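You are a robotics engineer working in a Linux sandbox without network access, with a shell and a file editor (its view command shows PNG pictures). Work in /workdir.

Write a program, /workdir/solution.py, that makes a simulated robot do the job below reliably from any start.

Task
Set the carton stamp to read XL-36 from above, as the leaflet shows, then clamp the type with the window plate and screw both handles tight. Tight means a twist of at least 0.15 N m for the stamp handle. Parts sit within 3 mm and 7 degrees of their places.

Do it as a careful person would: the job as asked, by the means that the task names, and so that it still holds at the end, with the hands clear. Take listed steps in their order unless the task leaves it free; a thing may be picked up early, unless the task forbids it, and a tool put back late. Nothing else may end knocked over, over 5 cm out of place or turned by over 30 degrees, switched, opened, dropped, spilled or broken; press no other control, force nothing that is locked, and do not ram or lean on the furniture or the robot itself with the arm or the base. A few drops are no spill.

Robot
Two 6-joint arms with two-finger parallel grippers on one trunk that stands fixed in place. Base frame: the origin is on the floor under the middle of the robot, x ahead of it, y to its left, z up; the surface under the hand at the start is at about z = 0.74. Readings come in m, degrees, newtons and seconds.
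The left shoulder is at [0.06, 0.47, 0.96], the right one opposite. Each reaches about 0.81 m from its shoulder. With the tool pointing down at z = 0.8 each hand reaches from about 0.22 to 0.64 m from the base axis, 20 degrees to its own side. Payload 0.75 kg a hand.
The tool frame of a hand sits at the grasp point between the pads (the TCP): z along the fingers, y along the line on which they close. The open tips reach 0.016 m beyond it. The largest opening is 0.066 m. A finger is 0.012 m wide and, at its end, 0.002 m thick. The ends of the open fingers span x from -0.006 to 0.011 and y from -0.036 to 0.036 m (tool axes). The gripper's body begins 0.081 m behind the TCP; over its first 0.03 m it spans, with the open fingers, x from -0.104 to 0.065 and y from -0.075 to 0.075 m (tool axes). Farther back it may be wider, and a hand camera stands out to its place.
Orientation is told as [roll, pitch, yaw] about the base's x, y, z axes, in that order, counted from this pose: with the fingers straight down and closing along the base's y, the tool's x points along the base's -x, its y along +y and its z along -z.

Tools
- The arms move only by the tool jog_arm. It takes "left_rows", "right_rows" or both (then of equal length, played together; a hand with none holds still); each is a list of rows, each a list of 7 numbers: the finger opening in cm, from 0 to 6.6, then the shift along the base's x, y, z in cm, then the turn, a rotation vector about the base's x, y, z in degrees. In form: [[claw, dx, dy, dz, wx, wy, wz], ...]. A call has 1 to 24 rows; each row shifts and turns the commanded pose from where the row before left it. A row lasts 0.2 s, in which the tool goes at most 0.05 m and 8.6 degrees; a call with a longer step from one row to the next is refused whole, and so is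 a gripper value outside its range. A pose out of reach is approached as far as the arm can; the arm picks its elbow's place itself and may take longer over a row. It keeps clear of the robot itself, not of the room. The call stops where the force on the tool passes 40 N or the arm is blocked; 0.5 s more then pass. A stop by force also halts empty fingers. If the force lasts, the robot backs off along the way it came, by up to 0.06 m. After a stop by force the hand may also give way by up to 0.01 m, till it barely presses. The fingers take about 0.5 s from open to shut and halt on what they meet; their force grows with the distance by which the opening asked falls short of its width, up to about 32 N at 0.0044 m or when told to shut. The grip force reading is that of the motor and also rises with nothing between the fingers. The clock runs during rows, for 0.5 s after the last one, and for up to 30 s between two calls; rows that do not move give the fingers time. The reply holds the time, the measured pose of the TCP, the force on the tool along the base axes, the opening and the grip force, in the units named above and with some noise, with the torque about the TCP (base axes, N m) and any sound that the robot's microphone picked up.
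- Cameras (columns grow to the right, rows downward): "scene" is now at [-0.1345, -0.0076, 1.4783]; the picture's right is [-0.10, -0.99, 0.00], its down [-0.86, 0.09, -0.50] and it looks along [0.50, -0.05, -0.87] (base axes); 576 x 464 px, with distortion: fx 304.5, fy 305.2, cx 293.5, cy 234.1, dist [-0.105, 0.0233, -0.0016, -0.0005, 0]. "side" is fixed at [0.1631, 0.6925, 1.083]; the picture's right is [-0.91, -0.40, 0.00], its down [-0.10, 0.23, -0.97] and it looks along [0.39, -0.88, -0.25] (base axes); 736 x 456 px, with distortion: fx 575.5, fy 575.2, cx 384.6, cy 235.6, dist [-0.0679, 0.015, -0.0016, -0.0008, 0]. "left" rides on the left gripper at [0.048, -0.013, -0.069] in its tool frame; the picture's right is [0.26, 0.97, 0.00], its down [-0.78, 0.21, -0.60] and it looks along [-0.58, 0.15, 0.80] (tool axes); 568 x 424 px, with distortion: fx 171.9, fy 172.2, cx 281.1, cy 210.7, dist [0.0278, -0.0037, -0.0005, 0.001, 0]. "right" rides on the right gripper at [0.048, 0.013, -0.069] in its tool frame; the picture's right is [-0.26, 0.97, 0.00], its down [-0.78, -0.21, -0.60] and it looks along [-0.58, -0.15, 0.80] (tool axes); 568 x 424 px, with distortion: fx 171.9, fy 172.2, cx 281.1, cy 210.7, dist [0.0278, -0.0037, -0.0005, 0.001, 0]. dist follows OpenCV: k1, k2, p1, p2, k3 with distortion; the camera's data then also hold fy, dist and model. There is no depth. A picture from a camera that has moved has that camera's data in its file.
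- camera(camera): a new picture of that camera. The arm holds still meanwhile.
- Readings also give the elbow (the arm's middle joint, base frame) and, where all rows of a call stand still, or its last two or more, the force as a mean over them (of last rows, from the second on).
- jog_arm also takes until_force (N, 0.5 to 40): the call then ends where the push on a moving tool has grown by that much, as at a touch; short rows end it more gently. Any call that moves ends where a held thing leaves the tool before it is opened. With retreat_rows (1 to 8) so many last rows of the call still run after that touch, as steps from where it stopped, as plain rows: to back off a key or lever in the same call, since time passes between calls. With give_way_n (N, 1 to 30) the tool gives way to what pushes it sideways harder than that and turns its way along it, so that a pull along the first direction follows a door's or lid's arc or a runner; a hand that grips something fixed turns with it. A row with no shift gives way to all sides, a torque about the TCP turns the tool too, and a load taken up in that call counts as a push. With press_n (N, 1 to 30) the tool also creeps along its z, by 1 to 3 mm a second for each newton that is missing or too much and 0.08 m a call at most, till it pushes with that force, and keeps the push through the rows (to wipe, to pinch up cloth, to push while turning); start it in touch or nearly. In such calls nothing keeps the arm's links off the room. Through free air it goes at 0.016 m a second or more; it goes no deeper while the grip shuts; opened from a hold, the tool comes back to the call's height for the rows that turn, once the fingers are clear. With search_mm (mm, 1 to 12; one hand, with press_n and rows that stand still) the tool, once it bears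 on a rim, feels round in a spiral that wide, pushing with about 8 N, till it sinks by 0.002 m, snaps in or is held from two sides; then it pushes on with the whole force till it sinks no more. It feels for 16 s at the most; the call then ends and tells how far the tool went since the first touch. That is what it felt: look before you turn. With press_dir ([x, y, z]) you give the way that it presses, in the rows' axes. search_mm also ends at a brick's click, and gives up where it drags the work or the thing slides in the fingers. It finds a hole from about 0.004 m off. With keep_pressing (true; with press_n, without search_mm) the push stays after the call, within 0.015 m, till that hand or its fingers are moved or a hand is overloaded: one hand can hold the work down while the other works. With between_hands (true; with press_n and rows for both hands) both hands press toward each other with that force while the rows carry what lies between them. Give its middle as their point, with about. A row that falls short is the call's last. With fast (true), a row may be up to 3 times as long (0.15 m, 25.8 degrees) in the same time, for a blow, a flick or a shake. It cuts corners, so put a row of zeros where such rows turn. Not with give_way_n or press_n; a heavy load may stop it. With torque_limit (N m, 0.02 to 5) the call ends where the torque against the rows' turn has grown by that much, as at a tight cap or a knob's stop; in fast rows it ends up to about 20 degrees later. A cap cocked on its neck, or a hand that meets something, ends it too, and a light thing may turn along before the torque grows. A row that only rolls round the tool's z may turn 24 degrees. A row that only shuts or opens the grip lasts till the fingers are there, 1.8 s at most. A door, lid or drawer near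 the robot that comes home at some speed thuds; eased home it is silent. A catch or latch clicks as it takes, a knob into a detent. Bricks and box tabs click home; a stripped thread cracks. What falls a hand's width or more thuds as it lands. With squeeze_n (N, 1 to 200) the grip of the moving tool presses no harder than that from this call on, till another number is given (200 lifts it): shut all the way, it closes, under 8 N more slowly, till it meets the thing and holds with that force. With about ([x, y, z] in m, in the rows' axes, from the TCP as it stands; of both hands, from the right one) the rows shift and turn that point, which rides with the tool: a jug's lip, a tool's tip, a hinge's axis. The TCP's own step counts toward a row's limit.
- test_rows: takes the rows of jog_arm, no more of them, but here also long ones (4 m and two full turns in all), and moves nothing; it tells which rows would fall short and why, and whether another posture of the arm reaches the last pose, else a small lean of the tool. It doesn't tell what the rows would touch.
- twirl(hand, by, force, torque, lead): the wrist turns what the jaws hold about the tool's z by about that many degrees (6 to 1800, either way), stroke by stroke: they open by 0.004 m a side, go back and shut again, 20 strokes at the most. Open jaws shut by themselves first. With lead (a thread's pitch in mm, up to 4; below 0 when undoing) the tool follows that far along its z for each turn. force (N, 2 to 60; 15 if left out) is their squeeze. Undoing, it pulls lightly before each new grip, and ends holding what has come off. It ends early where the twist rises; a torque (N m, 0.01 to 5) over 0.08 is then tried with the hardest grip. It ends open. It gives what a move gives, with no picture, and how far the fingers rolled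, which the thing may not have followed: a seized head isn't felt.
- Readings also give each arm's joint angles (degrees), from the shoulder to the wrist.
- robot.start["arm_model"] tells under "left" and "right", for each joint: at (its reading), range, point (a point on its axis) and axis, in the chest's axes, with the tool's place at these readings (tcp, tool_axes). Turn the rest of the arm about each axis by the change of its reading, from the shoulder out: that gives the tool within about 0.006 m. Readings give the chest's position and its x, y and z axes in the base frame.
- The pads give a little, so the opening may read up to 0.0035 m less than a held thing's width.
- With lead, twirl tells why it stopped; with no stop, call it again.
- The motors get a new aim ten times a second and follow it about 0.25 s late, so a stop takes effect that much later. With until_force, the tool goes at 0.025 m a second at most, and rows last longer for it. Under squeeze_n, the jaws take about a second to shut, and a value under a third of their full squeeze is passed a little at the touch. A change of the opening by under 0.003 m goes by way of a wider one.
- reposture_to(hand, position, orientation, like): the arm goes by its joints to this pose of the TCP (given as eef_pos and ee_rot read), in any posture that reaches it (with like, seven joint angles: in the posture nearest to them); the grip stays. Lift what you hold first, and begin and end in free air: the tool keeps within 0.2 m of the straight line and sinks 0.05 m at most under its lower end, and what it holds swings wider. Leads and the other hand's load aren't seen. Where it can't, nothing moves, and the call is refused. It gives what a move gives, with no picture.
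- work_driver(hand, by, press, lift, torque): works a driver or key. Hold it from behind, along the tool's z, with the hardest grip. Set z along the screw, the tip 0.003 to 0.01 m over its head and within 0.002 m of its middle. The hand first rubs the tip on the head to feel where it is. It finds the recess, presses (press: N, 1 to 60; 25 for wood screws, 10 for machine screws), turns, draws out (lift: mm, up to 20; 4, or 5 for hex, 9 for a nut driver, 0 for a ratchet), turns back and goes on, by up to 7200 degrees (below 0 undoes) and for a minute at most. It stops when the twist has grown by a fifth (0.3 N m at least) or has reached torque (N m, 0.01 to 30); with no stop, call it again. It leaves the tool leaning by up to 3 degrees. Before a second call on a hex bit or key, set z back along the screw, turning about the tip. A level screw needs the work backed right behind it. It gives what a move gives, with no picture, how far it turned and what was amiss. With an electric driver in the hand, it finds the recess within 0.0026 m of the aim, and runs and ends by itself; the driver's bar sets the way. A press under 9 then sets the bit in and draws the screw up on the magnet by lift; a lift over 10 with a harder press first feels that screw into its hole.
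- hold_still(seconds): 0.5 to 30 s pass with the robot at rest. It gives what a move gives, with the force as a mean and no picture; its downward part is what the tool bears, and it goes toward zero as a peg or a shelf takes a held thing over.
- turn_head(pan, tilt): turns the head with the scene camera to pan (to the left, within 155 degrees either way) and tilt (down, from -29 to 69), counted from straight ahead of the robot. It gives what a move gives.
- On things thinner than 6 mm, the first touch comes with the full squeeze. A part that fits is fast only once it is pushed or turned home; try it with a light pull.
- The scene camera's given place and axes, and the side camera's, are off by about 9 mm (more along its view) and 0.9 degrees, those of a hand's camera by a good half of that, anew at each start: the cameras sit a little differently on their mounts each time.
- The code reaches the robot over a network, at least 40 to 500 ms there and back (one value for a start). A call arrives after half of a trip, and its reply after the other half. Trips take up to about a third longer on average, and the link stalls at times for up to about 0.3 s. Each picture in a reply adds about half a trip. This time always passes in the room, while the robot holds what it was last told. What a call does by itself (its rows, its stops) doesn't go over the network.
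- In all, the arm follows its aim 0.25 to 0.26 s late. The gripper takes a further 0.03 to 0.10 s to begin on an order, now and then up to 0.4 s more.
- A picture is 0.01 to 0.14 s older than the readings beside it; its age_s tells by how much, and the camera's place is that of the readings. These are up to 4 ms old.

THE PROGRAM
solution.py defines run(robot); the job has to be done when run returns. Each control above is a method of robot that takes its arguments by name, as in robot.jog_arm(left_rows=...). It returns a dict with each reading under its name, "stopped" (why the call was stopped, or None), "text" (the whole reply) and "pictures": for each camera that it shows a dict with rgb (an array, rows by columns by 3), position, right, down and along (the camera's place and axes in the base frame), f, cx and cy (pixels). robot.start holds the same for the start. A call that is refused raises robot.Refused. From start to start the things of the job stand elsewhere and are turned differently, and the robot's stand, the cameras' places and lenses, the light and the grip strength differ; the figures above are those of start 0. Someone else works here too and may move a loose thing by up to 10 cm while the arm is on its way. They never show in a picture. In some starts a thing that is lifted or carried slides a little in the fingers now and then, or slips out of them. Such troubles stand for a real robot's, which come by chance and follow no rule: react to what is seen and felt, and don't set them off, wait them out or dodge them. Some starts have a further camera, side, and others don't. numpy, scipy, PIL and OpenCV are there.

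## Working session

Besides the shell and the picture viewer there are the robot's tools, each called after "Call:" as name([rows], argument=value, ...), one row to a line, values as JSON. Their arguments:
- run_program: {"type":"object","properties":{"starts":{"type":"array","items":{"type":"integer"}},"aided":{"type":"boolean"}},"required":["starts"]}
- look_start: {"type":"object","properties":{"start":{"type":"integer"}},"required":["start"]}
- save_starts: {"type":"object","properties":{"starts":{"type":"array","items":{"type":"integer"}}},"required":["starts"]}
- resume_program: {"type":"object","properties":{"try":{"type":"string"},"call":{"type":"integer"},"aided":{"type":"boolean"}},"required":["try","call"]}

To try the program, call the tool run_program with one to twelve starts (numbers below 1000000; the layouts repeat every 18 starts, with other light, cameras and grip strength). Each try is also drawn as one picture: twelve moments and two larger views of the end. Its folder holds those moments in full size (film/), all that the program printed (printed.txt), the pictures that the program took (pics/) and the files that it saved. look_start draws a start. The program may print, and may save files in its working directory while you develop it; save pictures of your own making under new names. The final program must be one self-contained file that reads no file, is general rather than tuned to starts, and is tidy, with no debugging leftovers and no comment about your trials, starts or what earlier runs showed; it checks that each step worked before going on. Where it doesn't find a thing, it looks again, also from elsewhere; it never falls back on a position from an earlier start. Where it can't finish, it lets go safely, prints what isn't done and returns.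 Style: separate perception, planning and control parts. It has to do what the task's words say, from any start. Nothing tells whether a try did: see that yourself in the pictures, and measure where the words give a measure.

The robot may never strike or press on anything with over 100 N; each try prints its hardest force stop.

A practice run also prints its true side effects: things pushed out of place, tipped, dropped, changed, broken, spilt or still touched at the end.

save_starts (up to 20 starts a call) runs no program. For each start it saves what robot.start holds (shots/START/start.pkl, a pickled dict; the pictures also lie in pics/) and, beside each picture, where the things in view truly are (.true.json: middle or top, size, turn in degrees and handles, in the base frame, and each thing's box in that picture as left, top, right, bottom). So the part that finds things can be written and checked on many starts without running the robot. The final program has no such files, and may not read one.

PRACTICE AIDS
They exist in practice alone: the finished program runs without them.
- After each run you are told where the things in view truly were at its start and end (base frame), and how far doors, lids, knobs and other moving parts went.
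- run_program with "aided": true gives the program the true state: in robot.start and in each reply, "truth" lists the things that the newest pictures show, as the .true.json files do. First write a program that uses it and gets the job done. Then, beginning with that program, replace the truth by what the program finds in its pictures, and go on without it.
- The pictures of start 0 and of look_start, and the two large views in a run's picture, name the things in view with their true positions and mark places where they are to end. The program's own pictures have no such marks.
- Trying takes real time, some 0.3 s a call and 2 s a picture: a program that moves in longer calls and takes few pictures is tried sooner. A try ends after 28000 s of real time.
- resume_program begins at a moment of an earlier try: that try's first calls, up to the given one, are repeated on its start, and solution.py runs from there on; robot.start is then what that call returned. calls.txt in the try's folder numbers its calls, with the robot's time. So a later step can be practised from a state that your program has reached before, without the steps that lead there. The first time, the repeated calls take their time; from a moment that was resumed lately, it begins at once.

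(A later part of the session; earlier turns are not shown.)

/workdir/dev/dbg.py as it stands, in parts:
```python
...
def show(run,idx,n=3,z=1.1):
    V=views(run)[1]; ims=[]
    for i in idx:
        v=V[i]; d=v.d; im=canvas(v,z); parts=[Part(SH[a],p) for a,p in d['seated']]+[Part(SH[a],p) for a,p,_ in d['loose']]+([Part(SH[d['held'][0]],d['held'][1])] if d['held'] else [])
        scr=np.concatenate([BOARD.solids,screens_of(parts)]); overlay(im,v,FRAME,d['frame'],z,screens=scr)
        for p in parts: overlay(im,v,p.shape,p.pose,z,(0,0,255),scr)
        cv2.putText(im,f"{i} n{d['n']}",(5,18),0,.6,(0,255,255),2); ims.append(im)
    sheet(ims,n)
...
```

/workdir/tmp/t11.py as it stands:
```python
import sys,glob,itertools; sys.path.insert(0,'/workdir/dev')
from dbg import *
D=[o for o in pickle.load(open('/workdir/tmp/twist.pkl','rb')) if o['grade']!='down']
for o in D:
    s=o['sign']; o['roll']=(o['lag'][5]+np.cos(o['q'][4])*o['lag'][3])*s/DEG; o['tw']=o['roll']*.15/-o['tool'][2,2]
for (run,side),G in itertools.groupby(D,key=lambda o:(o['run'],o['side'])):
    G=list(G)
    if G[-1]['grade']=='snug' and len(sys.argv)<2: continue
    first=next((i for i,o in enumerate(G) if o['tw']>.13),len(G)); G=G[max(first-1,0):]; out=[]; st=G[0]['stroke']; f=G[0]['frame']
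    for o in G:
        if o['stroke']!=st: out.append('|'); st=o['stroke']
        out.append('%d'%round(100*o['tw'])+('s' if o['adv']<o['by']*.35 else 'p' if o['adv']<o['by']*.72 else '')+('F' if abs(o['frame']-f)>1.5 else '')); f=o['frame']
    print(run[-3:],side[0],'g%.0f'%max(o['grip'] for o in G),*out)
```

```bash
cd /workdir; cat src/g_control.py; cat dev/dbg.py
```

```text
# ======================================================================================
# Control: the soft arms
# ======================================================================================

class Arm:
    """Moves one arm, making up for the sag and the friction of its joints."""

    SAG = np.array([0, 0.15, 0.15, 0.55, 0.55, 0]) * DEG
    FRICTION = np.array([0.06, 0.15, 0.34, 0.12, 0.12, 0.1]) * DEG
    FRICTION_PER_LOAD = np.array([0, 0.085, 0, 0, 0, 0]) * DEG
    EASE = np.array([1, 0.65, 0.7, 1, 1, 1])
    ROLL_STIFFNESS = 0.15 / DEG
    ROWS_PER_CALL = 24
    FULL_SQUEEZE = 200

    def __init__(self, robot, name):
        self.robot, self.name = robot, name
        sign = 1 if name == "right" else -1
        self.chain, self.hand = Chain(sign), Hand(sign)
        start = robot.start
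        self.shoulder = shift(np.round(start["chest position"], 3) + start["arm_model"][name]["point"][1])
        tool = shift(start[f"{name}_eef_pos"])
        tool[:3, :3] = Rotation.from_euler("xyz", start[f"{name}_ee_rot"], degrees=True).as_matrix()
        self.mount = invert(tool @ DOWN) @ View(start["pictures"][name]).stated
        self.calibration = self.command = None
        self.lean, self.bias, self.adrift = np.zeros(6), np.zeros(6), False
        self.aperture = WIDEST_OPENING
        self._read(start)

    def _read(self, reply):
        joints = np.delete(reply[f"{self.name}_joint angles"], 2) * DEG
        miss = reply[f"{self.name}_eef_pos"] - (self.shoulder @ self.chain.tool(joints))[:3, 3]
        self.joints = joints + np.linalg.pinv(self.chain.jacobian(joints, np.zeros(3))[:3], 0.05) @ miss
        self.opening = reply[f"{self.name}_width"]

    @property
    def tool(self):
        return self.calibration.tool(self.joints)

    def _friction(self, joints):
        return self.FRICTION + self.FRICTION_PER_LOAD * abs(self.chain.loads(joints))

    def _aim(self, joints, lean):
        """The command, in the base frame, under which the joints come to rest at these angles."""
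        aim = joints + self.bias - self.SAG * self.chain.loads(joints) + lean * self._friction(joints)
        return self.shoulder @ self.chain.tool(aim)

    def reposture(self, joints):
        """Goes to the posture in free air; afterwards the command is known again."""
        self.bias, self.lean, self.adrift = np.zeros(6), np.zeros(6), False
        self.command = self._aim(joints, self.lean)
        orientation = Rotation.from_matrix((self.command @ DOWN)[:3, :3]).as_euler("xyz", degrees=True)
        self._read(self.robot.reposture_to(
            hand=self.name, position=self.command[:3, 3].tolist(), orientation=orientation.tolist(),
            like=np.insert(joints / DEG, 2, 0).tolist()))

    def _send(self, aims, **options):
        """Takes the command through the aims, a row each; tells why it stopped early, if so."""
        rows = []
        for aim in aims:
            step = gap(aim, self.command) / spreads(10, 1)
            count = 1 + int(max(np.linalg.norm(step[:3]) / 4.9, np.linalg.norm(step[3:]) / 8.5))
            rows += [[100 * self.aperture] + (step / count).tolist()] * count
            self.command = aim
        for first in range(0, len(rows), self.ROWS_PER_CALL):
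            reply = self.robot.jog_arm(**{f"{self.name}_rows": rows[first:first + self.ROWS_PER_CALL]}, **options)
            self._read(reply)
            if reply["stopped"]:
                self.command, self.adrift = self._aim(self.joints, 0 * self.lean), True
                return reply["stopped"]
        return None

    def go(self, postures, free=True):
        """Goes through the postures, a row each. In free air it learns from what is left over."""
        motions = np.diff(np.vstack([self.joints, postures]), axis=0)
        leans = []
        for motion in motions:
            self.lean = np.where(abs(motion) > 0.005 * DEG, np.sign(motion), self.lean)
            leans.append(self.lean)
        self.lean = np.clip(self.lean, -self.EASE, self.EASE)
        stopped = self._send(self._aim(np.vstack([self.joints, postures, postures[-1], postures[-1]]),
                                       np.array([leans[0]] + leans + [leans[-1], self.lean])))
        if stopped:
            raise Trouble(f"the {self.name} arm stopped: {stopped}")
        if free:
            self.bias = np.clip(self.bias + 0.7 * (postures[-1] - self.joints), -2 * DEG, 2 * DEG)

    def relax(self):
        """Stops pressing on whatever the hand touches."""
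        self.lean = np.zeros(6)
        self.go(self.joints[None], free=False)

    def glide(self, goal, speed=0.1, free=True):
        """Goes to the goal in a straight line."""
        self.go(paced(self.chain, straight(self, self.tool, goal), speed), free)

    def travel(self, path, speed=0.2):
        """Goes along a path that ends in free air."""
        self.bias *= 0.5
        self.go(paced(self.chain, path, speed))
        if self.adrift:
            self.reposture(path[-1])

    def settle(self, goal, point, spread, rounds=8):
        """Creeps up on the goal until the pose at a point of the tool is about within the spread.

        The stiffer joints move only when that is worth their uncertainty.
        """
        for tolerance in 1.15 ** np.arange(rounds):
            miss = gap(goal, self.tool, carry(self.tool, point)) / spread
            if abs(miss).max() <= tolerance:
                return
            slope = self.calibration.jacobian(self.joints, point) / spread[:, None]
            if abs(np.linalg.lstsq(slope, miss, rcond=1e-6)[0]).max() > 8 * DEG:
                raise Trouble(f"the {self.name} hand does not get to its place")
            options = []
            for used in itertools.product((0, 1), repeat=3):
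                step = np.linalg.lstsq(slope * (used + (1, 1, 1)), miss, rcond=1e-6)[0] * (used + (1, 1, 1))
                doubt = (step != 0) * (0.03 * DEG + 0.25 * self._friction(self.joints) * (step * self.lean <= 0))
                options.append((((slope @ step - miss) ** 2).sum() + ((slope * doubt) ** 2).sum(), tuple(step)))
            self.go((self.joints + min(options)[1])[None])

    def grip(self, aperture, squeeze=FULL_SQUEEZE):
        """Opens or shuts the fingers with the arm at rest."""
        self.aperture = aperture
        self._send([self.command], squeeze_n=squeeze)

    def twist(self, posture):
        """The clockwise twist about the vertical that the hand gives, told by how far its roll trails a posture."""
        axis = self.tool[:3, 2]
        return self.ROLL_STIFFNESS * (gap(self.tool, self.calibration.tool(posture))[3:] @ axis) / axis[2]

    def picture(self):
        """A view from the hand's camera with the fingers marked; the joints are read from it."""
        view = View(self.robot.camera(camera=self.name)["pictures"][self.name])
        tool = invert(self.shoulder) @ view.stated @ invert(self.mount)
        miss = gap(tool, self.chain.tool(self.joints))
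        self.joints = self.joints + np.linalg.pinv(self.chain.jacobian(self.joints, np.zeros(3)), 0.02) @ miss
        return view


class Hold:
    """A part between the fingers of a hand.

    Its seat is the grasp as the fingers set it when they shut, or as its last slip left it. A short
    slip runs nearly along the camera's line of sight and shows only as a shift along the tool's x.
    """

    PADS = np.array([4, 0, 9]) * MM
    SIGN_OF_SLIP = 1.5 * MM

    def __init__(self, arm, shape, grasp, shut, width):
        """The fingers were meant to shut in the one grasp and did so in the other; they centre the part."""
        self.arm, self.shape, self.width = arm, shape, width
        across = gap(invert(grasp) @ shut, np.eye(4), self.PADS) * (1, 0, 1, 0, 1, 0)
        self.grasp = self.seat = grasp @ nudge(np.eye(4), across, self.PADS)
        self.seen = self.slid = False

    @property
    def part(self):
        return Part(self.shape, self.arm.tool @ invert(self.grasp))

    @property
    def firm(self):
        return self.arm.opening > 0.6 * min(self.width, TYPES[2].width)

    def measure(self, view, screens):
        """Finds out from a view of the hand's camera how the part sits, if it is seen."""
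        tool = view.pose @ invert(self.arm.calibration.mount)
        fit, slid = find_held(self.shape, self.part.pose, tool @ invert(self.seat), tool @ shift(self.PADS),
                              view, screens)
        self.seen = fit is not None
        if fit:
            self.grasp = invert(fit.pose) @ self.arm.tool
            self.slid |= slid or (invert(tool) @ fit.pose - invert(self.seat))[0, 3] > self.SIGN_OF_SLIP
        if slid:
            self.seat = invert(fit.pose) @ tool

    def move(self, pose, speed=0.04, free=True):
        self.arm.glide(pose @ self.grasp, speed, free)

    def settle(self, pose, spread, rounds=8):
        """Brings the origin of the part to the pose, as exactly as the joints allow."""
        self.arm.settle(pose @ self.grasp, invert(self.grasp)[:3, 3], spread, rounds)
import sys; sys.path.insert(0,'/workdir/dev')
import pickle, time
from core import *
import core
np.set_printoptions(precision=2,suppress=True,linewidth=200)
def canvas(v,z=2,gamma=0.75): return cv2.resize((255*(v.image[...,::-1]/255)**gamma).astype(np.uint8),None,fx=z,fy=z,interpolation=cv2.INTER_CUBIC)
def overlay(im,v,shape,pose,z=2,col=(0,255,0),screens=()):
    eye=carry(invert(pose),v.eye); o=shape.outline(eye); o=o[~screened(shape.solids,eye,o.points)]; P=carry(pose,o.points); P=P[v.shows(P)]; P=P[~screened(screens,v.eye,P)]
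    for u in (v.project(P)+.5)*z-.5: cv2.circle(im,tuple(int(round(a*8)) for a in u),5,col,-1,cv2.LINE_AA,3)
    return im
def sheet(ims,n,path='/workdir/tmp/a.png',scale=1):
    h=max(i.shape[0] for i in ims); w=max(i.shape[1] for i in ims); ims=[cv2.copyMakeBorder(i,0,h-i.shape[0],0,w-i.shape[1],0) for i in ims]
    ims+= [0*ims[0]]*((-len(ims))%n); o=np.vstack([np.hstack(ims[i:i+n]) for i in range(0,len(ims),n)])
    cv2.imwrite(path,o if scale==1 else cv2.resize(o,None,fx=scale,fy=scale,interpolation=cv2.INTER_AREA))
def tool_read(r,h):
    T=shift(r[h+'_eef_pos']); T[:3,:3]=Rotation.from_euler('xyz',r[h+'_ee_rot'],degrees=True).as_matrix()@np.diag([-1.,1,-1]); return T
def load(run):
    import glob
    f=open(glob.glob(f'/workdir/runs/{run.rstrip("/")}{"" if run.endswith("/") else "*"}/log.pkl')[0],'rb'); out=[]
    try:
        while True: out.append(pickle.load(f))
    except (EOFError,pickle.UnpicklingError): pass
    return out[0],out[1:]
def views(run):
    import glob
    st,log=load(run); out=[]
    for d in pickle.load(open(glob.glob(f'/workdir/runs/{run.rstrip("/")}{"" if run.endswith("/") else "*"}/views.pkl')[0],'rb')):
        log2=[l for l in log if 'refused' not in l[2]]
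        n,k,r=log2[d['n']-1]; v=View(r['pictures'][k['camera']]); v.pose=d['pose']; v.d=d; v.truth=r.get('truth'); v.hand=Hand(1 if k['camera']=='right' else -1)
        v.cover([carry(invert(d['mount']),p) for p in v.hand.in_sight(d['opening'])]); out.append(v)
    return st,out
def crop(v,p,half=50,z=4,gamma=.75):
    u=v.project(np.array(p)); im=cv2.getRectSubPix(v.image,(2*half,2*half),tuple(u)); return cv2.resize((255*(im[...,::-1]/255)**gamma).astype(np.uint8),None,fx=z,fy=z,interpolation=cv2.INTER_CUBIC)
class FakeRobot:
    def __init__(s,st): s.start=st
def replay(run):
    """yields (name, arm, view, d) with joints as read"""
    import glob
    st,log=load(run); log=[l for l in log if 'refused' not in l[2]]; arms={n:Arm(FakeRobot(st),n) for n in('left','right')}
    D={d['n']:d for d in pickle.load(open(glob.glob(f'/workdir/runs/{run.rstrip("/")}{"" if run.endswith("/") else "*"}/views.pkl')[0],'rb'))}
    for i,(n,k,r) in enumerate(log):
        if 'time' in r:
            for a in arms.values(): a._read(r)
        if n=='camera' and k['camera']=='scene' and arms['left'].calibration is None:
            B=find_board(View(r['pictures']['scene']))
            for a in arms.values(): a.calibration=Calibration(a.chain,invert(B)@a.shoulder,a.mount)
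        elif n=='camera' and k['camera'] in arms:
            a=arms[k['camera']]; a.robot.camera=lambda camera:r; v=a.picture(); v.d=D.get(i+1,{}); yield a,v
def survey():
    for run,L in pickle.load(open('/workdir/tmp/survey.pkl','rb')).items():
        for im,f,c,k,pose,free,d in L:
            v=View(dict(rgb=im,f=f[0],fy=f[1],cx=c[0],cy=c[1],dist=k,right=X,down=Y,along=Z,position=0*X)); v.pose=pose; v.free=free; v.d=d; v.run=run; yield v
NAMES={'letter x type':0,'letter l type':1,'dash type':2,'figure three type':3,'figure six type':4}
def shape_of(name): return TYPES[NAMES[name]] if name in NAMES else PLATE if 'plate' in name else HANDLE
def crop_overlay(v,shape,pose,p,half=45,z=3,col=(0,255,0)):
    im=crop(v,p,half,z); u0=v.project(np.array(p)); eye=carry(invert(pose),v.eye); o=shape.outline(eye); o=o[~screened(shape.solids,eye,o.points)]
    for u in (v.project(carry(pose,o.points))-u0+half)*z-.5: cv2.circle(im,tuple(int(round(a*8)) for a in u),4,col,-1,cv2.LINE_AA,3)
    return im
SH={s.name:s for s in [HANDLE,PLATE]+TYPES+SPARES}; SH.update(Board=BOARD,Frame=FRAME)
def state(run,n):
    import glob
    d=sorted(glob.glob(f'/workdir/runs/{run}*'))[0]; st=pickle.load(open(d+'/log.pkl','rb')); R=FakeRobot(st); R.Refused=KeyError
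    class U(pickle.Unpickler):
        def persistent_load(s,k): return R if k=='robot' else Trouble if k=='trouble' else KeyError if k=='refused' else st if k=='reply' else Hand(1 if k=='hand1' else -1) if k[:4]=='hand' else SH[k[5:]]
        def find_class(s,m,n): return getattr(core,n) if hasattr(core,n) and not m.startswith(('numpy','builtins','functools')) else super().find_class(m,n)
    return U(open(f'{d}/state_{n}.pkl','rb')).load()
def show(run,idx,n=3,z=1.1):
    V=views(run)[1]; ims=[]
    for i in idx:
        v=V[i]; d=v.d; im=canvas(v,z); parts=[Part(SH[a],p) for a,p in d['seated']]+[Part(SH[a],p) for a,p,_ in d['loose']]+([Part(SH[d['held'][0]],d['held'][1])] if d['held'] else [])
        scr=np.concatenate([BOARD.solids,screens_of(parts)]); overlay(im,v,FRAME,d['frame'],z,screens=scr)
        for p in parts: overlay(im,v,p.shape,p.pose,z,(0,0,255),scr)
        cv2.putText(im,f"{i} n{d['n']}",(5,18),0,.6,(0,255,255),2); ims.append(im)
    sheet(ims,n)
def handle_views():
    for o in pickle.load(open('/workdir/tmp/handles.pkl','rb')):
        v=View(dict(rgb=o['im'],f=o['f'][0],fy=o['f'][1],cx=o['c'][0],cy=o['c'][1],dist=o['k'],right=X,down=Y,along=Z,position=0*X)); v.pose=o['cam']; v.free=o['free']; v.d=o['d']; v.o=o; yield v
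def held_views(name=None):
    for o in pickle.load(open('/workdir/tmp/held.pkl','rb')):
        if name and (o['d']['held'][0] if o['d']['held'][0] in('handle','plate') else 'type')!=name: continue
        v=View(dict(rgb=o['im'],f=o['f'][0],fy=o['f'][1],cx=o['c'][0],cy=o['c'][1],dist=o['k'],right=X,down=Y,along=Z,position=0*X)); v.pose=o['cam']; v.free=np.unpackbits(o['free']).reshape(v.free.shape); v.d=o['d']; v.o=o; yield v
def frame_views():
    for o in pickle.load(open('/workdir/tmp/frames.pkl','rb')):
        v=View(dict(rgb=o['im'],f=o['f'][0],fy=o['f'][1],cx=o['c'][0],cy=o['c'][1],dist=o['k'],right=X,down=Y,along=Z,position=0*X)); v.pose=o['cam']; v.free=np.unpackbits(o['free']).reshape(v.free.shape); v.d=o['d']; v.o=o; yield v
```

```bash
cd /workdir; cat src/d_parts.py src/f_planner.py
```

```text
# ======================================================================================
# Perception: finding the parts
# ======================================================================================

NEAR = 0.2
FIRM_SEAT = spreads((1, 0.7, 1), (1, 1.3, 1))


class Part:
    """A loose part as last seen; its range is the distance from which that was.

    It is askew if it leans on another thing or lies on top of one.
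    """

    def __init__(self, shape, pose, seen_from=np.inf, askew=False):
        self.shape, self.pose, self.range, self.askew = shape, pose, seen_from, askew
        self.inspected = self.visited = False

    @property
    def centre(self):
        return carry(self.pose, self.shape.centre)

    @property
    def pieces(self):
        return [carry(self.pose, piece) for piece in self.shape.pieces]

    def lies_at(self, pose, slack):
        """Whether it is within the slack of a pose, or of one that looks the same."""
        misses = carry(pose @ spin(Z, self.shape.turns), self.shape.corners) - carry(self.pose, self.shape.corners)
        return np.linalg.norm(misses, axis=-1).max(1).min() < slack

    @property
    def stands(self):
        return self.pose[2, 2] > np.cos(12 * DEG) and not self.askew


def screens_of(parts, margin=0.0):
    """The solids with which these parts hide what is behind them."""
    return np.concatenate([NO_SOLIDS] + [placed(part.shape.solids, part.pose, margin) for part in parts])


def backdrop(tones, mask, blur):
    """The prevailing colour round each pixel among those of the mask."""
    size = tones.shape[1::-1]
    small = (size[0] // 4, size[1] // 4)
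    tones = cv2.resize(tones, small, interpolation=cv2.INTER_AREA)
    mask = cv2.resize(mask.astype(np.float32), small, interpolation=cv2.INTER_AREA) > 0.99
    level = np.median(tones[mask], axis=0) if mask.any() else np.zeros(3)
    for tolerance in (0.4, 0.2, 0.15):
        miss = tones - level
        oddness = (miss.mean(-1) / tolerance) ** 2 + (3 * (miss[..., 0] - miss[..., 2]) / tolerance) ** 2
        weights = (mask / (1 + oddness) ** 2).astype(np.float32)
        level = level + (cv2.GaussianBlur((miss * weights[..., None]).astype(np.float32), (0, 0), blur / 4)
                         / (cv2.GaussianBlur(weights, (0, 0), blur / 4)[..., None] + 0.01))
    return cv2.resize(level.astype(np.float32), size)


class Evidence:
    """How much each spot of a view looks like a type, a handle or the plate, from -1 to 1.

    The maps belong to a camera in the same place that looks straight down. Colours are judged
    against the board or the table round them; spots that show known things count 0.
    """

    SIZE, FOCAL = 640, 160

    def __init__(self, view, landmarks, known):
        self.view, self.landmarks = view, landmarks
        self.screens = np.concatenate([landmarks.solids, screens_of(known)])
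        self.props = self.screens[1:]
        self.plan = View({"rgb": np.zeros((self.SIZE, self.SIZE, 3)), "f": self.FOCAL, "cx": self.SIZE / 2,
                          "cy": self.SIZE / 2, "position": view.eye, "right": -Y, "down": -X, "along": -Z})
        rows, columns = (self.SIZE / 2 - np.mgrid[:self.SIZE, :self.SIZE]) / self.FOCAL
        floor = view.eye + view.eye[2] * np.dstack([rows, columns, 0 * rows - 1])
        self.plan.free = (view.shows(floor) & BOARD.near(floor)).astype(np.uint8)
        self.plan.free[[0, -1]] = self.plan.free[:, [0, -1]] = 0
        hidden = BOARD.lookalikes + [carry(landmarks.frame, FRAME.mouth)]
        for piece in hidden + [piece for part in known for piece in part.pieces]:
            self.plan.paint(self.plan.free, self.plan.local(piece), 2)
        tones = np.log(cv2.GaussianBlur(sample(view.image, view.project(floor)), (0, 0), 0.7) + 3)
        on_board, blur = BOARD.covers(floor), self.FOCAL * 0.04 / max(view.eye[2], 0.1)
        contrast = tones - sum(mask[..., None] * backdrop(tones, mask * self.plan.free, blur)
                               for mask in (on_board, ~on_board))
        red, green, blue = np.moveaxis(contrast, -1, 0)
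        light = contrast.mean(-1)
        unlike_frame = (np.where(on_board, 0.8, 0.55) - blue + red) / 0.12
        ramps = {"dark": [(-light - 0.3) / 0.15, unlike_frame,
                          (blue - red - np.where(on_board, 0.11, 0.08)) / 0.06 + (-light - 0.8).clip(0) / 0.12],
                 "orange": [(red - blue - np.where(on_board, 0.1, 0.3)) / 0.06,
                            (red - green - np.where(on_board, 0.035, 0.1)) / 0.025],
                 "grey": [np.where(on_board, blue - red - 0.11, light - 0.25) / 0.06, (light + 0.5) / 0.1,
                          unlike_frame]}
        red_rubber = (red - green - (green - blue).clip(0) - 0.4) / 0.15
        ramps["dark"] = [np.maximum(ramp, red_rubber) for ramp in ramps["dark"]]
        ramps["orange"].append(-red_rubber)
        self.maps = {colour: (np.min(ramp, 0).clip(-1, 1) * self.plan.free).astype(np.float32)
                     for colour, ramp in ramps.items()}
        for piece in BOARD.wooden:
            self.plan.paint(self.maps["orange"], self.plan.local(piece), 2)
        self.patches = {colour: image.clip(0) for colour, image in self.maps.items()}

    def _pixels(self, points):
        offsets = points - self.plan.eye
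        return self.SIZE / 2 + self.FOCAL * offsets[..., 1::-1] / np.minimum(offsets[..., 2:], -0.02)

    def _scale(self, point):
        """Pixels to a metre at the height of the point."""
        return self.FOCAL / max(self.plan.eye[2] - point[2], 0.02)

    def _stamp(self, shape, pose):
        """The look of a part, 1 on its body and -1 on its sign, and the pixel of its middle."""
        outlines = [self._pixels(carry(pose, piece)) for piece in shape.seen_pieces]
        corner = np.floor(np.vstack(outlines).min(0)) - 1
        size = (np.vstack(outlines).max(0) - corner).astype(int) + 3
        fine = np.full(2 * size[::-1], 100, np.uint8)

        def fixed(pixels):
            return (16 * (2 * (pixels - corner) + 0.5)).astype(np.int32)

        for outline in outlines:
            cv2.fillConvexPoly(fine, cv2.convexHull(fixed(outline)), 200, shift=4)
        top = carry(pose, TYPE_TOP * Z)
        if shape.strokes and unit(self.plan.eye - top) @ pose[:3, 2] > 0.15:
            thickness = 2 * shape.STROKE * self._scale(top) * np.sqrt((self.plan.eye - top) @ pose[:3, 2]
                                                                      / (self.plan.eye - top)[2])
            cv2.polylines(fine, [fixed(self._pixels(carry(pose, stroke))) for stroke in shape.strokes],
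                          False, 0, max(1, round(thickness - 1)), shift=4)
        stamp = cv2.resize(fine, tuple(size), interpolation=cv2.INTER_AREA).astype(np.float32) / 100 - 1
        return stamp, corner + (size - 1) / 2

    def _slide(self, shape, pose, reach):
        """The best agreement that a level shift within the reach gives, and the shifted pose."""
        stamp, middle = self._stamp(shape, pose)
        centre = carry(pose, shape.centre)
        steps = round(reach * self._scale(centre))
        size = np.add(stamp.shape[::-1], 2 * steps)
        window = cv2.getRectSubPix(self.maps[shape.colour], tuple(size), tuple(middle))
        _, agreement, _, (column, row) = cv2.minMaxLoc(cv2.matchTemplate(window, stamp, cv2.TM_CCORR))
        return agreement, shift(np.array([steps - row, steps - column, 0]) / self._scale(centre)) @ pose

    def _sinking(self, shape, pose):
        """How deep a part in this pose would lie in what supports it; negative if it floats."""
        points = carry(pose, shape.skin)
        points -= 2.5 * MM * unit((points - carry(pose, shape.centre)) * (1, 1, 0))
        return (self.landmarks.support(points) - points[:, 2]).max()

    def rate(self, shape, pose):
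        """The agreement with a part, the same as a share, and the share of the part that is in sight."""
        stamp, middle = self._stamp(shape, pose)
        colours = cv2.getRectSubPix(self.maps[shape.colour], stamp.shape[::-1], tuple(middle))
        agreement, seen = (stamp * colours).sum(), abs(stamp)[colours != 0].sum()
        return agreement, agreement / (seen + 1), seen / (abs(stamp).sum() + 1)

    def erase(self, part):
        """Leaves the spots of a part out from now on; others may lean on it."""
        self.props = np.concatenate([self.props, screens_of([part])])
        for piece in part.pieces:
            for image in (*self.maps.values(), *self.patches.values()):
                self.plan.paint(image, self.plan.local(piece), 3)

    def pass_over(self, colour, spot):
        """Leaves a spot out of the search for further patches."""
        cv2.circle(self.patches[colour], self._pixels(spot).astype(int), round(16 * MM * self._scale(spot)), 0, -1)

    def blob(self, colour):
        """The place of the largest patch of a colour that is left; or None."""
        height = 0.012
        scale = self._scale(height * Z)
        filled = cv2.morphologyEx(self.patches[colour], cv2.MORPH_CLOSE, np.ones((1 + round(6 * MM * scale),) * 2))
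        _, strength, _, pixel = cv2.minMaxLoc(cv2.GaussianBlur(filled, (0, 0), 7 * MM * scale))
        return self.plan.on_level(pixel, height)[0] if strength > 0.4 else None

    def _propped(self, shape, pose):
        """Whether a part in this pose would touch another thing and lie neither in it nor in the ground."""
        points = carry(pose, shape.skin)
        sunk = (BOARD.ground(points) - points[:, 2]).max()
        return abs(distances(self.props, points).min()) < 4 * MM and sunk < 4 * MM

    def confirm(self, shape, pose, askew):
        """The merit of a part that rests near this pose, and the part; 0 and None if it is not there."""
        spread = spreads(5, 8) if askew else spreads((4, 4, 0.3), (0.3, 0.3, 8))
        fit = Fit(shape, pose, [self.view], spread, (4, 3, 2, 1.5) if askew else (3, 2, 1.5), self.screens,
                  carry(pose, shape.centre))
        agreement, share, in_sight = self.rate(shape, fit.pose)
        borne = self._propped(shape, fit.pose) if askew else abs(self._sinking(shape, fit.pose)) < 3 * MM
        if not (share > 0.3 and in_sight > 0.3 and fit.share > (0.6 if shape is PLATE or askew else 0.42) and borne):
            return 0, None
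        distance = np.linalg.norm(self.view.eye - carry(fit.pose, shape.centre))
        return agreement * fit.share ** 2, Part(shape, fit.pose, distance, askew)

    def _resting(self, shapes, standing, spot, reach):
        """The likeliest (shape, pose) pairs for a part that rests level on a spot."""
        guesses = []
        for level in np.unique(self.landmarks.support(spot + np.mgrid[-4:5, -4:5, 0:1].reshape(3, -1).T * reach / 4)):
            foot = self.plan.on_level(self._pixels(spot), level + 0.012)[0] - 0.012 * Z
            for shape in shapes:
                for rest, yaws in zip(shape.rests[:1 if shape in standing else None], shape.yaws):
                    agreement, pose = max((self._slide(shape, shift(foot) @ spin(Z, yaw) @ rest, reach)
                                           for yaw in yaws), key=SCORE)
                    if self._sinking(shape, pose) > -3 * MM:
                        guesses.append((agreement, shape, pose))
        most = max([guess[0] for guess in guesses], default=0)
        return [(shape, pose) for agreement, shape, pose in guesses if agreement > 0.4 * most > 0]

    def _leaning(self, shapes, spot, reach):
        """The likeliest (shape, pose) pairs for a part that may be turned in any way on a spot."""
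        middle = shift(self.plan.on_level(self._pixels(spot), 22 * MM)[0])
        halves = np.arange(24).reshape(2, 12) * 15 * DEG
        guesses = [max((self._slide(shape, middle @ spin(Z, yaw) @ leaning, reach) + (shape,) for yaw in yaws),
                       key=SCORE) for shape in shapes for leaning in shape.leanings for yaws in halves]
        ways = np.vstack([np.r_[2 * MM * unit(self.view.eye - spot), 0 * Z], np.eye(6)[3:] * DEG])
        for agreement, pose, shape in sorted(guesses, key=SCORE)[-40:]:
            for size, way in itertools.product((5, -5, 2.5, -2.5), ways):
                trial = self._slide(shape, nudge(pose, size * way, carry(pose, shape.centre)), 4 * MM)
                agreement, pose = max((agreement, pose), trial, key=SCORE)
            yield shape, pose

    def recognise(self, shapes, standing, spot, upset):
        """The part that explains a patch best, or None.

        The standing shapes are not tried lying; the others are tried askew too if things have been upset.
        """
        reach = 80 * MM if PLATE in shapes else 16 * MM
        finds = [self.confirm(shape, pose, False) for shape, pose in self._resting(shapes, standing, spot, reach)]
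        merit, part = max(finds, key=SCORE, default=(0, None))
        close = np.linalg.norm(self.view.eye - spot) < 1.3 * NEAR
        if upset and close and distances(self.props, spot).min() < reach + 20 * MM:
            fallen = [shape for shape in shapes if shape not in standing]
            finds = [self.confirm(shape, pose, True) for shape, pose in self._leaning(fallen, spot, reach)]
            _, part = max([(1.4 * merit, part)] + finds, key=SCORE)
        return part


def find_held(shape, last, seat, pads, view, screens):
    """The fit of a part between the pads, or None, and whether it has slid from its seat there."""
    axes = np.kron(np.eye(2), pads[:3, :3])

    def best_of(poses, spread, girths=(1,)):
        doubt = axes @ np.diag(spread ** 2) @ axes.T
        return max((Fit(Unglared(shape, girth), pose, [view], doubt, (4, 3, 2, 1.5), screens, pads[:3, 3], seat)
                    for pose in poses for girth in girths), key=lambda fit: fit.merit)

    def moved(xs, zs, turns):
        return [nudge(seat, axes @ (spreads(1, 1) * (x, 0, z, 0, turn, 0)), pads[:3, 3])
                for x, z, turn in itertools.product(xs, zs, turns)]

    still = best_of([last], FIRM_SEAT)
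    if still.share < 0.85:
        still = best_of([still.pose] + moved((-2, 0, 2), (-2, 2), (-3, 3)), FIRM_SEAT,
                        (1, 0.975, 0.95) if shape is HANDLE else (1,))
    best = still
    for poses, spread in ((moved([0], range(4, 25, 4), [0]), FIRM_SEAT + spreads((0, 0, 15), 0)),
                          (moved((-5, 0, 5), (-2, 4, 10), (-14, 0, 14)), spreads((5, 1, 8), (4, 12, 6)))):
        if best.share < 0.75:
            fit = best_of(poses, spread)
            far = np.linalg.norm(gap(fit.pose, seat, pads[:3, 3]) / spreads(6, 5)) > 1
            best = fit if far and fit.share > 0.75 and fit.merit > best.merit + 15 else best
    trace("held", shape.name, "%.2f/%d %.2f/%d" % (still.share, still.matched, best.share, best.matched), axes.T @ gap(best.pose, seat, pads[:3, 3]) / spreads(1, 1), best is not still)
    return best if best.share > 0.5 else None, best is not still


def find_seated(part, view, screens):
    """The fit of a part that was put at its pose in the stamp; or None."""
< truncated lines 264-341 >
... * fit.expected and fit.merit > still.merit + 20 + 0.05 * fit.expected
        if sound and (wary or far):
            self.move_frame(fit.pose)

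    def update(self, view, held=()):
        """Checks the loose parts that a view shows and adds those that are new in it."""
        evidence = Evidence(view, self.landmarks, self.seated + list(held))
        doubtful = []
        for part in sorted(self.loose, key=lambda part: np.linalg.norm(part.centre - view.eye)):
            distance, in_sight = np.linalg.norm(part.centre - view.eye), evidence.rate(part.shape, part.pose)[2]
            if in_sight > 0.3 and distance < max(1.3 * part.range, 0.3):
                _, seen = evidence.confirm(part.shape, part.pose, part.askew)
                if not seen or (distance < 0.8 * part.range > 0.8 * NEAR):
                    doubtful.append((part, in_sight))
                    continue
                if distance < max(1.3 * part.range, NEAR):
                    part.pose, part.range = seen.pose, min(part.range, distance)
            evidence.erase(part)
        found = self._discover(evidence, [part for part, _ in doubtful])
        for part, in_sight in doubtful:
            replaced = any(np.linalg.norm(new.centre - part.centre) < 14 * MM for new in found)
            _, share, left = evidence.rate(part.shape, part.pose)
            if replaced or (share < 0 and left > 0.25) or any(new.shape is part.shape is PLATE for new in found):
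                self.loose.remove(part)
        self.loose += found

    def _discover(self, evidence, doubtful):
        sure = [part for part in self.loose + self.seated if part not in doubtful]
        standing = SPARES + [part.shape for part in sure if part.stands and part.inspected and part.shape in TYPES]
        found = []
        for shapes in (TYPES + SPARES, [HANDLE], [PLATE]):
            spots = [part.centre for part in doubtful if part.shape in shapes]
            for _ in range(0 if any(part.shape is PLATE is shapes[0] for part in sure) else 8):
                spot = spots.pop(0) if spots else evidence.blob(shapes[0].colour)
                if spot is None:
                    break
                part = evidence.recognise(shapes, standing, spot, self.upsets > 0)
                if part and all(np.linalg.norm(part.centre - other.centre) > 11 * MM for other in sure + found):
                    found.append(part)
                    evidence.erase(part)
                evidence.pass_over(shapes[0].colour, spot)
        return found
# ======================================================================================
# Planning: grasps, regrasps and turning strokes
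# ======================================================================================

STEEPEST_TILT = 63 * DEG
SLIGHT_SKEW, STEEPEST_SKEW = 4 * DEG, 52 * DEG
STEADY_ELBOW = 42 * DEG
FINGER_ROOM = 10 * MM
SLEWS = np.array([0, 10, -10, 20, -20, 30, -30, 40, -40, 55, -55, 70, -70, 85, -85]) * DEG


class Move:
    """One pick and place. The grasp is the tool's pose in the frame of the part."""

    def __init__(self, arm, grasp, width, source, target, square, final):
        self.arm, self.grasp, self.width = arm, grasp, width
        self.source, self.target, self.square, self.final = source, target, square, final


def grasps_of(shape):
    """Tool poses all round each grip of a shape, in its frame, and the grip that each belongs to."""
    grasps, grips, angles = [], [], np.arange(0, 360, 5) * DEG
    for grip, sign in itertools.product(shape.grips, (1, -1)):
        across, square = np.roll(grip.axis, -1), np.eye(4)
        square[:3, :3] = np.c_[across, sign * grip.axis, np.cross(across, sign * grip.axis)]
        grasps.append(shift(grip.point) @ spin(grip.axis, angles) @ square @ shift(grip.overreach * Z - Hand.TIP))
        grips += [grip] * len(angles)
    return np.concatenate(grasps), grips


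def tightness(room):
    return np.where(room > 0.3 * MM, 2 * (1 - np.minimum(room / (8 * MM), 1)) ** 2, np.inf)


def ground_room(hand, tools):
    """How far the hand keeps above the board and the table."""
    extremes = carry(tools, hand.skin(0)[hand.extremes] * (1, 0, 1))
    return (extremes[..., 2] - BOARD.ground(extremes) - hand.margins[hand.extremes]).min(-1)


def reach_costs(arm, poses, grasps, skew=SLIGHT_SKEW):
    """How awkward each grasp is for an arm with the part in each pose; infinite if it can't be."""
    ups = poses[:, 2, :3]
    usable = (ups @ grasps[:, :3, 2].T < -np.cos(STEEPEST_TILT)) & (abs(ups @ grasps[:, :3, 1].T) < np.sin(skew))
    rows, columns = np.nonzero(usable)
    tools = poses[rows] @ grasps[columns]
    tilts = np.arccos(np.clip(-tools[:, 2, 2], -1, 1))
    costs = np.full(usable.shape, np.inf)
    costs[rows, columns] = (4 * strain(arm.calibration.joints(tools)) + tightness(ground_room(arm.hand, tools))
                            + (tilts / (48 * DEG)) ** 3 + 4.3 * abs(tools[:, 2, 1]))
    return costs


def crowding(arm, solids, tool, opening):
    """The cost of having the hand this close to the solids, beyond that of the ground's nearness."""
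    room = clearance(solids, carry(tool, arm.hand.skin(opening)), arm.hand.margins, 8 * MM)
    return max(tightness(room) - min(tightness(ground_room(arm.hand, tool)), 2), 0)


def blindness(shape, lowness):
    """The cost of a poor view of a held part: a type shows its sign from above, a handle its foot from the side.

    The lowness is the sine of the hand's tilt towards its camera.
    """
    if shape is HANDLE:
        return np.where(lowness > 0.2, 5 * np.maximum(0.45 - lowness, 0), np.inf)
    return 1.5 * (lowness > 0) * (shape is not PLATE)


def span(part, tool):
    """How far the fingers must be apart to pass a part."""
    return 2 * abs(carry(invert(tool) @ part.pose, part.shape.corners)[:, 1]).max()


def resting_places(part, others, turns):
    """Poses with each of the turns, at all yaws, on the free spots in front of the stamp."""
    spots = np.mgrid[-0.26:-0.05:0.038, -0.24:0.3:0.045, 0:1].reshape(3, -1).T
    spots[:, 2] = BOARD.ground(spots)
    rim = spin(Z, np.arange(12) * 30 * DEG)[:, :3, 0] * part.shape.berth
    berth = np.vstack([0 * Z, rim / 3, rim / 1.5, rim]) + 5 * MM * Z
    poses = np.array([spin(Z, yaw) @ part.shape.resting(turn, 0 * Z)
                      for turn in turns for yaw in np.arange(0, 360, 15) * DEG])
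    berths, places = np.array([carry(turn_of(levelled(pose)), berth) for pose in poses]), []
    for spot in spots:
        points = spot + berths
        room = distances(nearby(others, points.reshape(-1, 3), 4 * MM), points).min((1, 2), initial=np.inf)
        places.append(shift(spot) @ poses[(BOARD.ground(points) == spot[2]).all(1) & (room > 4 * MM)])
    return np.concatenate(places)


class Transfer:
    """Finds the cheapest chain of picks and places that takes a part to its goal.

    Without a goal the part is just put somewhere else. A type or a handle goes to its goal only from standing.
    """

    def __init__(self, arms, site, part, goal, avoided=()):
        self.arms, self.part, self.others = arms, part, site.solids(without=part)
        shape = part.shape
        self.grasps, self.grips = grasps_of(shape)
        if part.stands and shape is HANDLE:
            sources, slews = part.pose @ spin(Z, shape.turns), 0 * shape.turns
        else:
            slews = SLEWS[:1 if shape is PLATE else None]
            sources = [nudge(part.pose, np.r_[0 * Z, slew * Z], part.centre) for slew in slews]
        turns = [np.eye(4)] if part.stands else [np.eye(4), turn_of(part.pose)]
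        if part.pose[2, 2] < -0.5:
            turns[1:] = shape.rests[1:3]
        stops = resting_places(part, self.others, turns)
        goals = np.zeros((0, 4, 4)) if goal is None else goal @ spin(Z, shape.turns)
        self.poses = np.concatenate([sources, stops, goals])
        self.kinds = np.repeat(["source", "stop", "goal"], [len(sources), len(stops), len(goals)])
        self.ready = self.poses[:, 2, 2] > np.cos(12 * DEG)
        self.ready[:len(sources)] = (part.stands or shape is PLATE) & (slews == 0)
        loose = part.askew & ((self.kinds == "source") | ~self.ready)
        skews = np.where(loose, STEEPEST_SKEW, SLIGHT_SKEW)[:, None]
        self.costs = np.hstack([reach_costs(arm, self.poses, self.grasps, skews) for arm in arms])
        self.costs += np.tile([grip.weakness for grip in self.grips], len(arms))
        self.costs[:len(sources)] += abs(slews[:, None]) / (4 * DEG)
        for arm, tool in avoided:
            miss = self.poses[:len(sources), None, :3, :3] @ self.grasps[:, :3, :3] - tool[:3, :3]
            self.costs[:len(sources)] += 4 * np.hstack([(other is arm) & (np.linalg.norm(miss, axis=(2, 3)) < 0.4)
                                                        for other in arms])
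        places = self.poses[:, :3, 3]
        away = np.linalg.norm(places - part.centre, axis=1)
        if goal is None:
            self.ends = np.where((self.kinds == "stop") & (away > 0.08), 4 * away, np.inf)
        else:
            self.ends = np.where(self.kinds == "goal", 0, np.inf)
            lowness = -(goals[:, None, 2, :3] @ self.grasps[:, :3, 0].T)[:, 0]
            self.costs[self.kinds == "goal"] += np.tile(blindness(shape, lowness), len(arms))
            away += np.linalg.norm(places - goal[:3, 3], axis=1)
        self.tolls = np.where(self.kinds == "stop", 3 + 4 * away, np.where(self.kinds == "goal", 0, np.inf))
        self.checked = np.zeros(self.costs.shape, bool)

    def _chain(self):
        """The (pose, action, next pose) steps that are cheapest by the costs known so far."""
        remaining, ready, stages = self.ends, self.ready.astype(int), []
        for _ in range(1 if np.isfinite(self.ends[self.kinds == "stop"]).any() else 4):
            arrivals = self.costs + (remaining + self.tolls)[:, None]
            targets = np.array([arrivals[self.kinds != "goal"].argmin(0), arrivals.argmin(0)])
            totals = self.costs + arrivals[targets, np.arange(targets.shape[1])][ready]
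            stages.append((totals.argmin(1), targets))
            remaining = np.minimum(totals.min(1), self.ends)
        pose = remaining[self.kinds == "source"].argmin()
        chain = []
        while np.isfinite(remaining[pose]) and not np.isfinite(self.ends[pose]):
            actions, targets = stages.pop()
            chain.append((pose, actions[pose], targets[ready[pose], actions[pose]]))
            pose = chain[-1][2]
        return chain

    def _check(self, pose, action):
        arm, index = self.arms[action // len(self.grasps)], action % len(self.grasps)
        tool, width = self.poses[pose] @ self.grasps[index], self.grips[index].width
        solids, spanned = self.others, width
        if self.part.shape is PLATE:
            solids = np.concatenate([solids, placed(PLATE.bulk, self.poses[pose])])
        elif self.kinds[pose] == "source":
            spanned = span(self.part, tool)
        self.costs[pose, action] += crowding(arm, solids, tool, spanned + FINGER_ROOM)
        if self.kinds[pose] == "goal":
            self.costs[pose, action] += min(crowding(arm, self.others, tool, width - 3 * MM), 6)
        self.checked[pose, action] = True

    def first_move(self):
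        """The first move of the cheapest chain that is clear of everything; or None."""
        for _ in range(300):
            chain = self._chain()
            if not chain:
                return None
            touched = [(pose, action) for source, action, target in chain for pose in (source, target)]
            if all(self.checked[entry] for entry in touched):
                source, action, target = chain[0]
                index = action % len(self.grasps)
                self.found = chain  # dev
                return Move(self.arms[action // len(self.grasps)], self.grasps[index], self.grips[index].width,
                            self.poses[source], self.poses[target], self.ready[source], self.kinds[target] == "goal")
            for pose in {pose for pose, _ in touched}:
                for action in np.flatnonzero(np.isfinite(self.costs[pose]) & ~self.checked[pose]):
                    self._check(pose, action)
        return None


def plan_move(arms, site, part, goal, avoided):
    """The part to move next and its move: towards the goal, or else a neighbour out of the way."""
    neighbours = sorted((other for other in site.loose if other is not part and other.shape not in SPARES
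                         and np.linalg.norm(other.centre - part.centre) < 0.08),
                        key=lambda other: np.linalg.norm(other.centre - part.centre))
    for moved, place in [(part, goal)] + [(other, None) for other in neighbours]:
        move = Transfer(arms, site, moved, place, avoided).first_move()
        if move:
            return moved, move
    part.inspected = part.visited = False
    raise Trouble(f"the {part.shape.name} is out of reach")


def plan_put_down(arm, site, part, grasp, width):
    """A free place where a held part can be set down, standing if that can be; or None."""
    others = site.solids()
    poses = resting_places(part, others, part.shape.rests)
    if not len(poses):
        return None
    costs = (reach_costs(arm, poses, grasp[None], 20 * DEG)[:, 0] + 3 * (poses[:, 2, 2] < 0.9)
             + 4 * np.linalg.norm(poses[:, :3, 3] - part.centre, axis=1))
    for index in np.argsort(costs)[:200]:
        if costs[index] + crowding(arm, others, poses[index] @ grasp, width + FINGER_ROOM) < np.inf:
            return poses[index]
    return None


def plan_stroke(arms, site, handle):
    """The arm, the first grasp and the angle of the longest easy clockwise stroke on a handle."""
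    others, turns = site.solids(without=handle), spin(Z, -np.arange(144) * 5 * DEG)
    grasps = grasps_of(HANDLE)[0]
    grasps = grasps[grasps[:, 2, 2] < -np.cos(41 * DEG)]
    strokes = []
    for arm in arms:
        for grasp, costs in zip(grasps, reach_costs(arm, handle.pose @ turns, grasps).T):
            tools = handle.pose @ turns @ grasp
            joints = arm.calibration.joints(tools)
            easy = [cost < 2.2 and elbow > STEADY_ELBOW and crowding(arm, others, tool, WIDEST_OPENING) < 0.5
                    for cost, elbow, tool in zip(costs[:72], joints[:, 2], tools)] * 2
            smooth = abs(np.diff(joints, axis=0)).max(1) < 13 * DEG
            first = 0
            for last in range(143):
                if not easy[last]:
                    first = last + 1
                elif not (smooth[last] and easy[last + 1]):
                    strokes.append((min(last - first, 50) * (2 - grasp[2, 2]) - costs[first:last + 1].mean(),
                                    arm, turns[first:last + 1] @ grasp))
                    first = last + 1
    _, arm, stroke = max(strokes, key=lambda stroke: stroke[0], default=(0, None, ()))
    if len(stroke) < 7:
        raise Trouble("a handle cannot be turned")
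    return arm, stroke[0], (len(stroke) - 1) * 5 * DEG
```

```bash
cd /workdir; cat > tmp/q.py <<'E'
import sys; sys.path.insert(0,'/workdir/dev')
from dbg import *
show('035_start424/',[14,15,16,17,18,22],3,1.1)
E
python tmp/q.py; python tmp/t8.py 035 | tail -30
```

```text
789
```

```bash
cd /workdir; sed -n 260,345p src/d_parts.py; python tmp/t11.py | tail -60
```

```text
def find_seated(part, view, screens):
    """The fit of a part that was put at its pose in the stamp; or None."""
    fits = [Fit(Unglared(part.shape), shift(step * Y) @ part.pose, [view], spreads((1, 3, 1), 1.2),
                (4, 3, 2, 1.5), screens, part.centre, part.pose) for step in (0,) + both(3 * MM)]
    best = max(fits, key=lambda fit: fit.merit)
    trace("seated", part.shape.name, "%.2f/%d" % (best.share, best.matched), gap(best.pose, part.pose, part.centre) / spreads(1, 1))
    return best if best.share > 0.55 and best.matched > 12 else None


class Site:
    """What is known of the frame, of the parts that sit in it and of those that are loose.

    Its upsets count the mishaps of the present step: after one, parts may lie askew, and after several
    the frame may have been nudged. It wanders once it has been moved, and while the handles are turned.
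    """

    def __init__(self, board):
        self.room = np.concatenate([BOARD.surroundings, placed(ROOM, invert(board))])
        self.landmarks = Landmarks(np.eye(4))
        self.loose, self.seated = [], []
        self.upsets, self.wanders = 0, False

    @property
    def frame(self):
        return self.landmarks.frame

    def solids(self, without=None):
        return np.concatenate([self.room, self.landmarks.solids] + [
            placed(part.shape.bulk, part.pose) for part in self.loose + self.seated if part is not without])

    def screens(self, parts):
        return np.concatenate([self.landmarks.solids, screens_of(parts)])

    def move_frame(self, pose):
        """Takes the frame, with all that sits in it, to be at this pose on the board."""
        motion, self.landmarks = levelled(pose) @ invert(self.frame), Landmarks(levelled(pose))
        self.wanders = True
        for part in self.seated:
            part.pose = motion @ part.pose

    def seat(self, part):
        """Counts a loose part as one that sits in the stamp."""
        self.loose.remove(part)
        self.seated.append(part)

    def handle_on(self, stud):
        """The handle on the stud with this y in the frame; or None."""
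        return next((part for part in self.seated if part.shape is HANDLE
                     and carry(invert(self.frame), part.centre)[1] * stud > 0), None)

    def _stamp(self):
        """The frame with what sits in it, as one thing; parts that are in doubt only hide some of it."""
        def members(inspected):
            return [(Unglared(HANDLE) if part.shape is HANDLE else part.shape, invert(self.frame) @ part.pose)
                    for part in self.seated if part.inspected == inspected]

        return Assembly([(FRAME, np.eye(4))] + members(True), members(False))

    def track_frame(self, view, held):
        """Follows the frame where a view shows that it has moved; slight moves count if there is cause."""
        wary, stamp = self.upsets > 1 or self.wanders, self._stamp()
        screens = np.concatenate([BOARD.solids, screens_of(self.loose + held, HALO)])

        def best_from(poses, doubt=3.0, reaches=(3, 2, 1.5)):
            spread = spreads((doubt, doubt, 0.1), (0.05, 0.05, 0.7 * doubt))
            return max((Fit(stamp, pose, [view], spread, reaches, screens) for pose in poses),
                       key=lambda fit: fit.merit)

        still = best_from([self.frame], 0.1, (2, 1.5))
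        if still.share > (0.85 if wary else 0.45) or still.expected < 22:
            return
        fit = best_from([self.frame])
        if fit.share < 0.7:
            fit = best_from([fit.pose] + scan_level(stamp, self.frame, view, screens))
        if fit.share < 0.45:
            fit = best_from([fit.pose] + scan_level(stamp, spot_frame(view, both(0.28), both(0.33), 0), view, screens))
        trace("frame", "%.2f/%d %.2f/%d" % (still.share, still.matched, fit.share, fit.matched), gap(fit.pose, self.frame)[[0, 1, 5]] / (MM, MM, DEG))
        filled = any(part.shape is PLATE for part in self.seated)
        far = abs(gap(fit.pose, self.frame) / (spreads(1.6, 1.2) if filled else spreads(7.5, 5))).max() > 1
        sound = fit.matched > 40 + 0.37 * fit.expected and fit.merit > still.merit + 20 + 0.05 * fit.expected
        if sound and (wary or far):
            self.move_frame(fit.pose)

    def update(self, view, held=()):
425 l g33 10p 20 42s
425 r g33 37s 57s
426 l g33 10 | 23 20 20 8 11 11 41
426 r g33 53s
427 l g34 10 14 24 26 31 | 11s 34s 41p
427 r g33 7s 52s
428 l g26 8 19s 10s 34s 43s
428 r g26 30s 14s 35s 47s
429 l g24 8s 25s
429 r g25 34s 28s 15s | 42s
430 l g23 12 18 24p 25p 15s 12s 27p 30 32 43
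430 r g22 11s 43s
431 l g22 12 17 16 29p
431 r g22 45s
432 l g33 7 13 39
432 r g34 47s
433 l g25 13 16 | 8 14 23 21 18 22 31 34 28s 19s -1s 23s 42s
433 r g26 23s 30s 46s
434 l g33 8 39s
434 r g33 51s
435 l g23 14 4 8 8 -3 -6 -1 3 5 | 13 5 11 7 5 5 7 16 25s | 11s 33s 23s 8s 21s 29s 21s 14s 8s 36s
435 r g22 26s 17s 29s 47s
```

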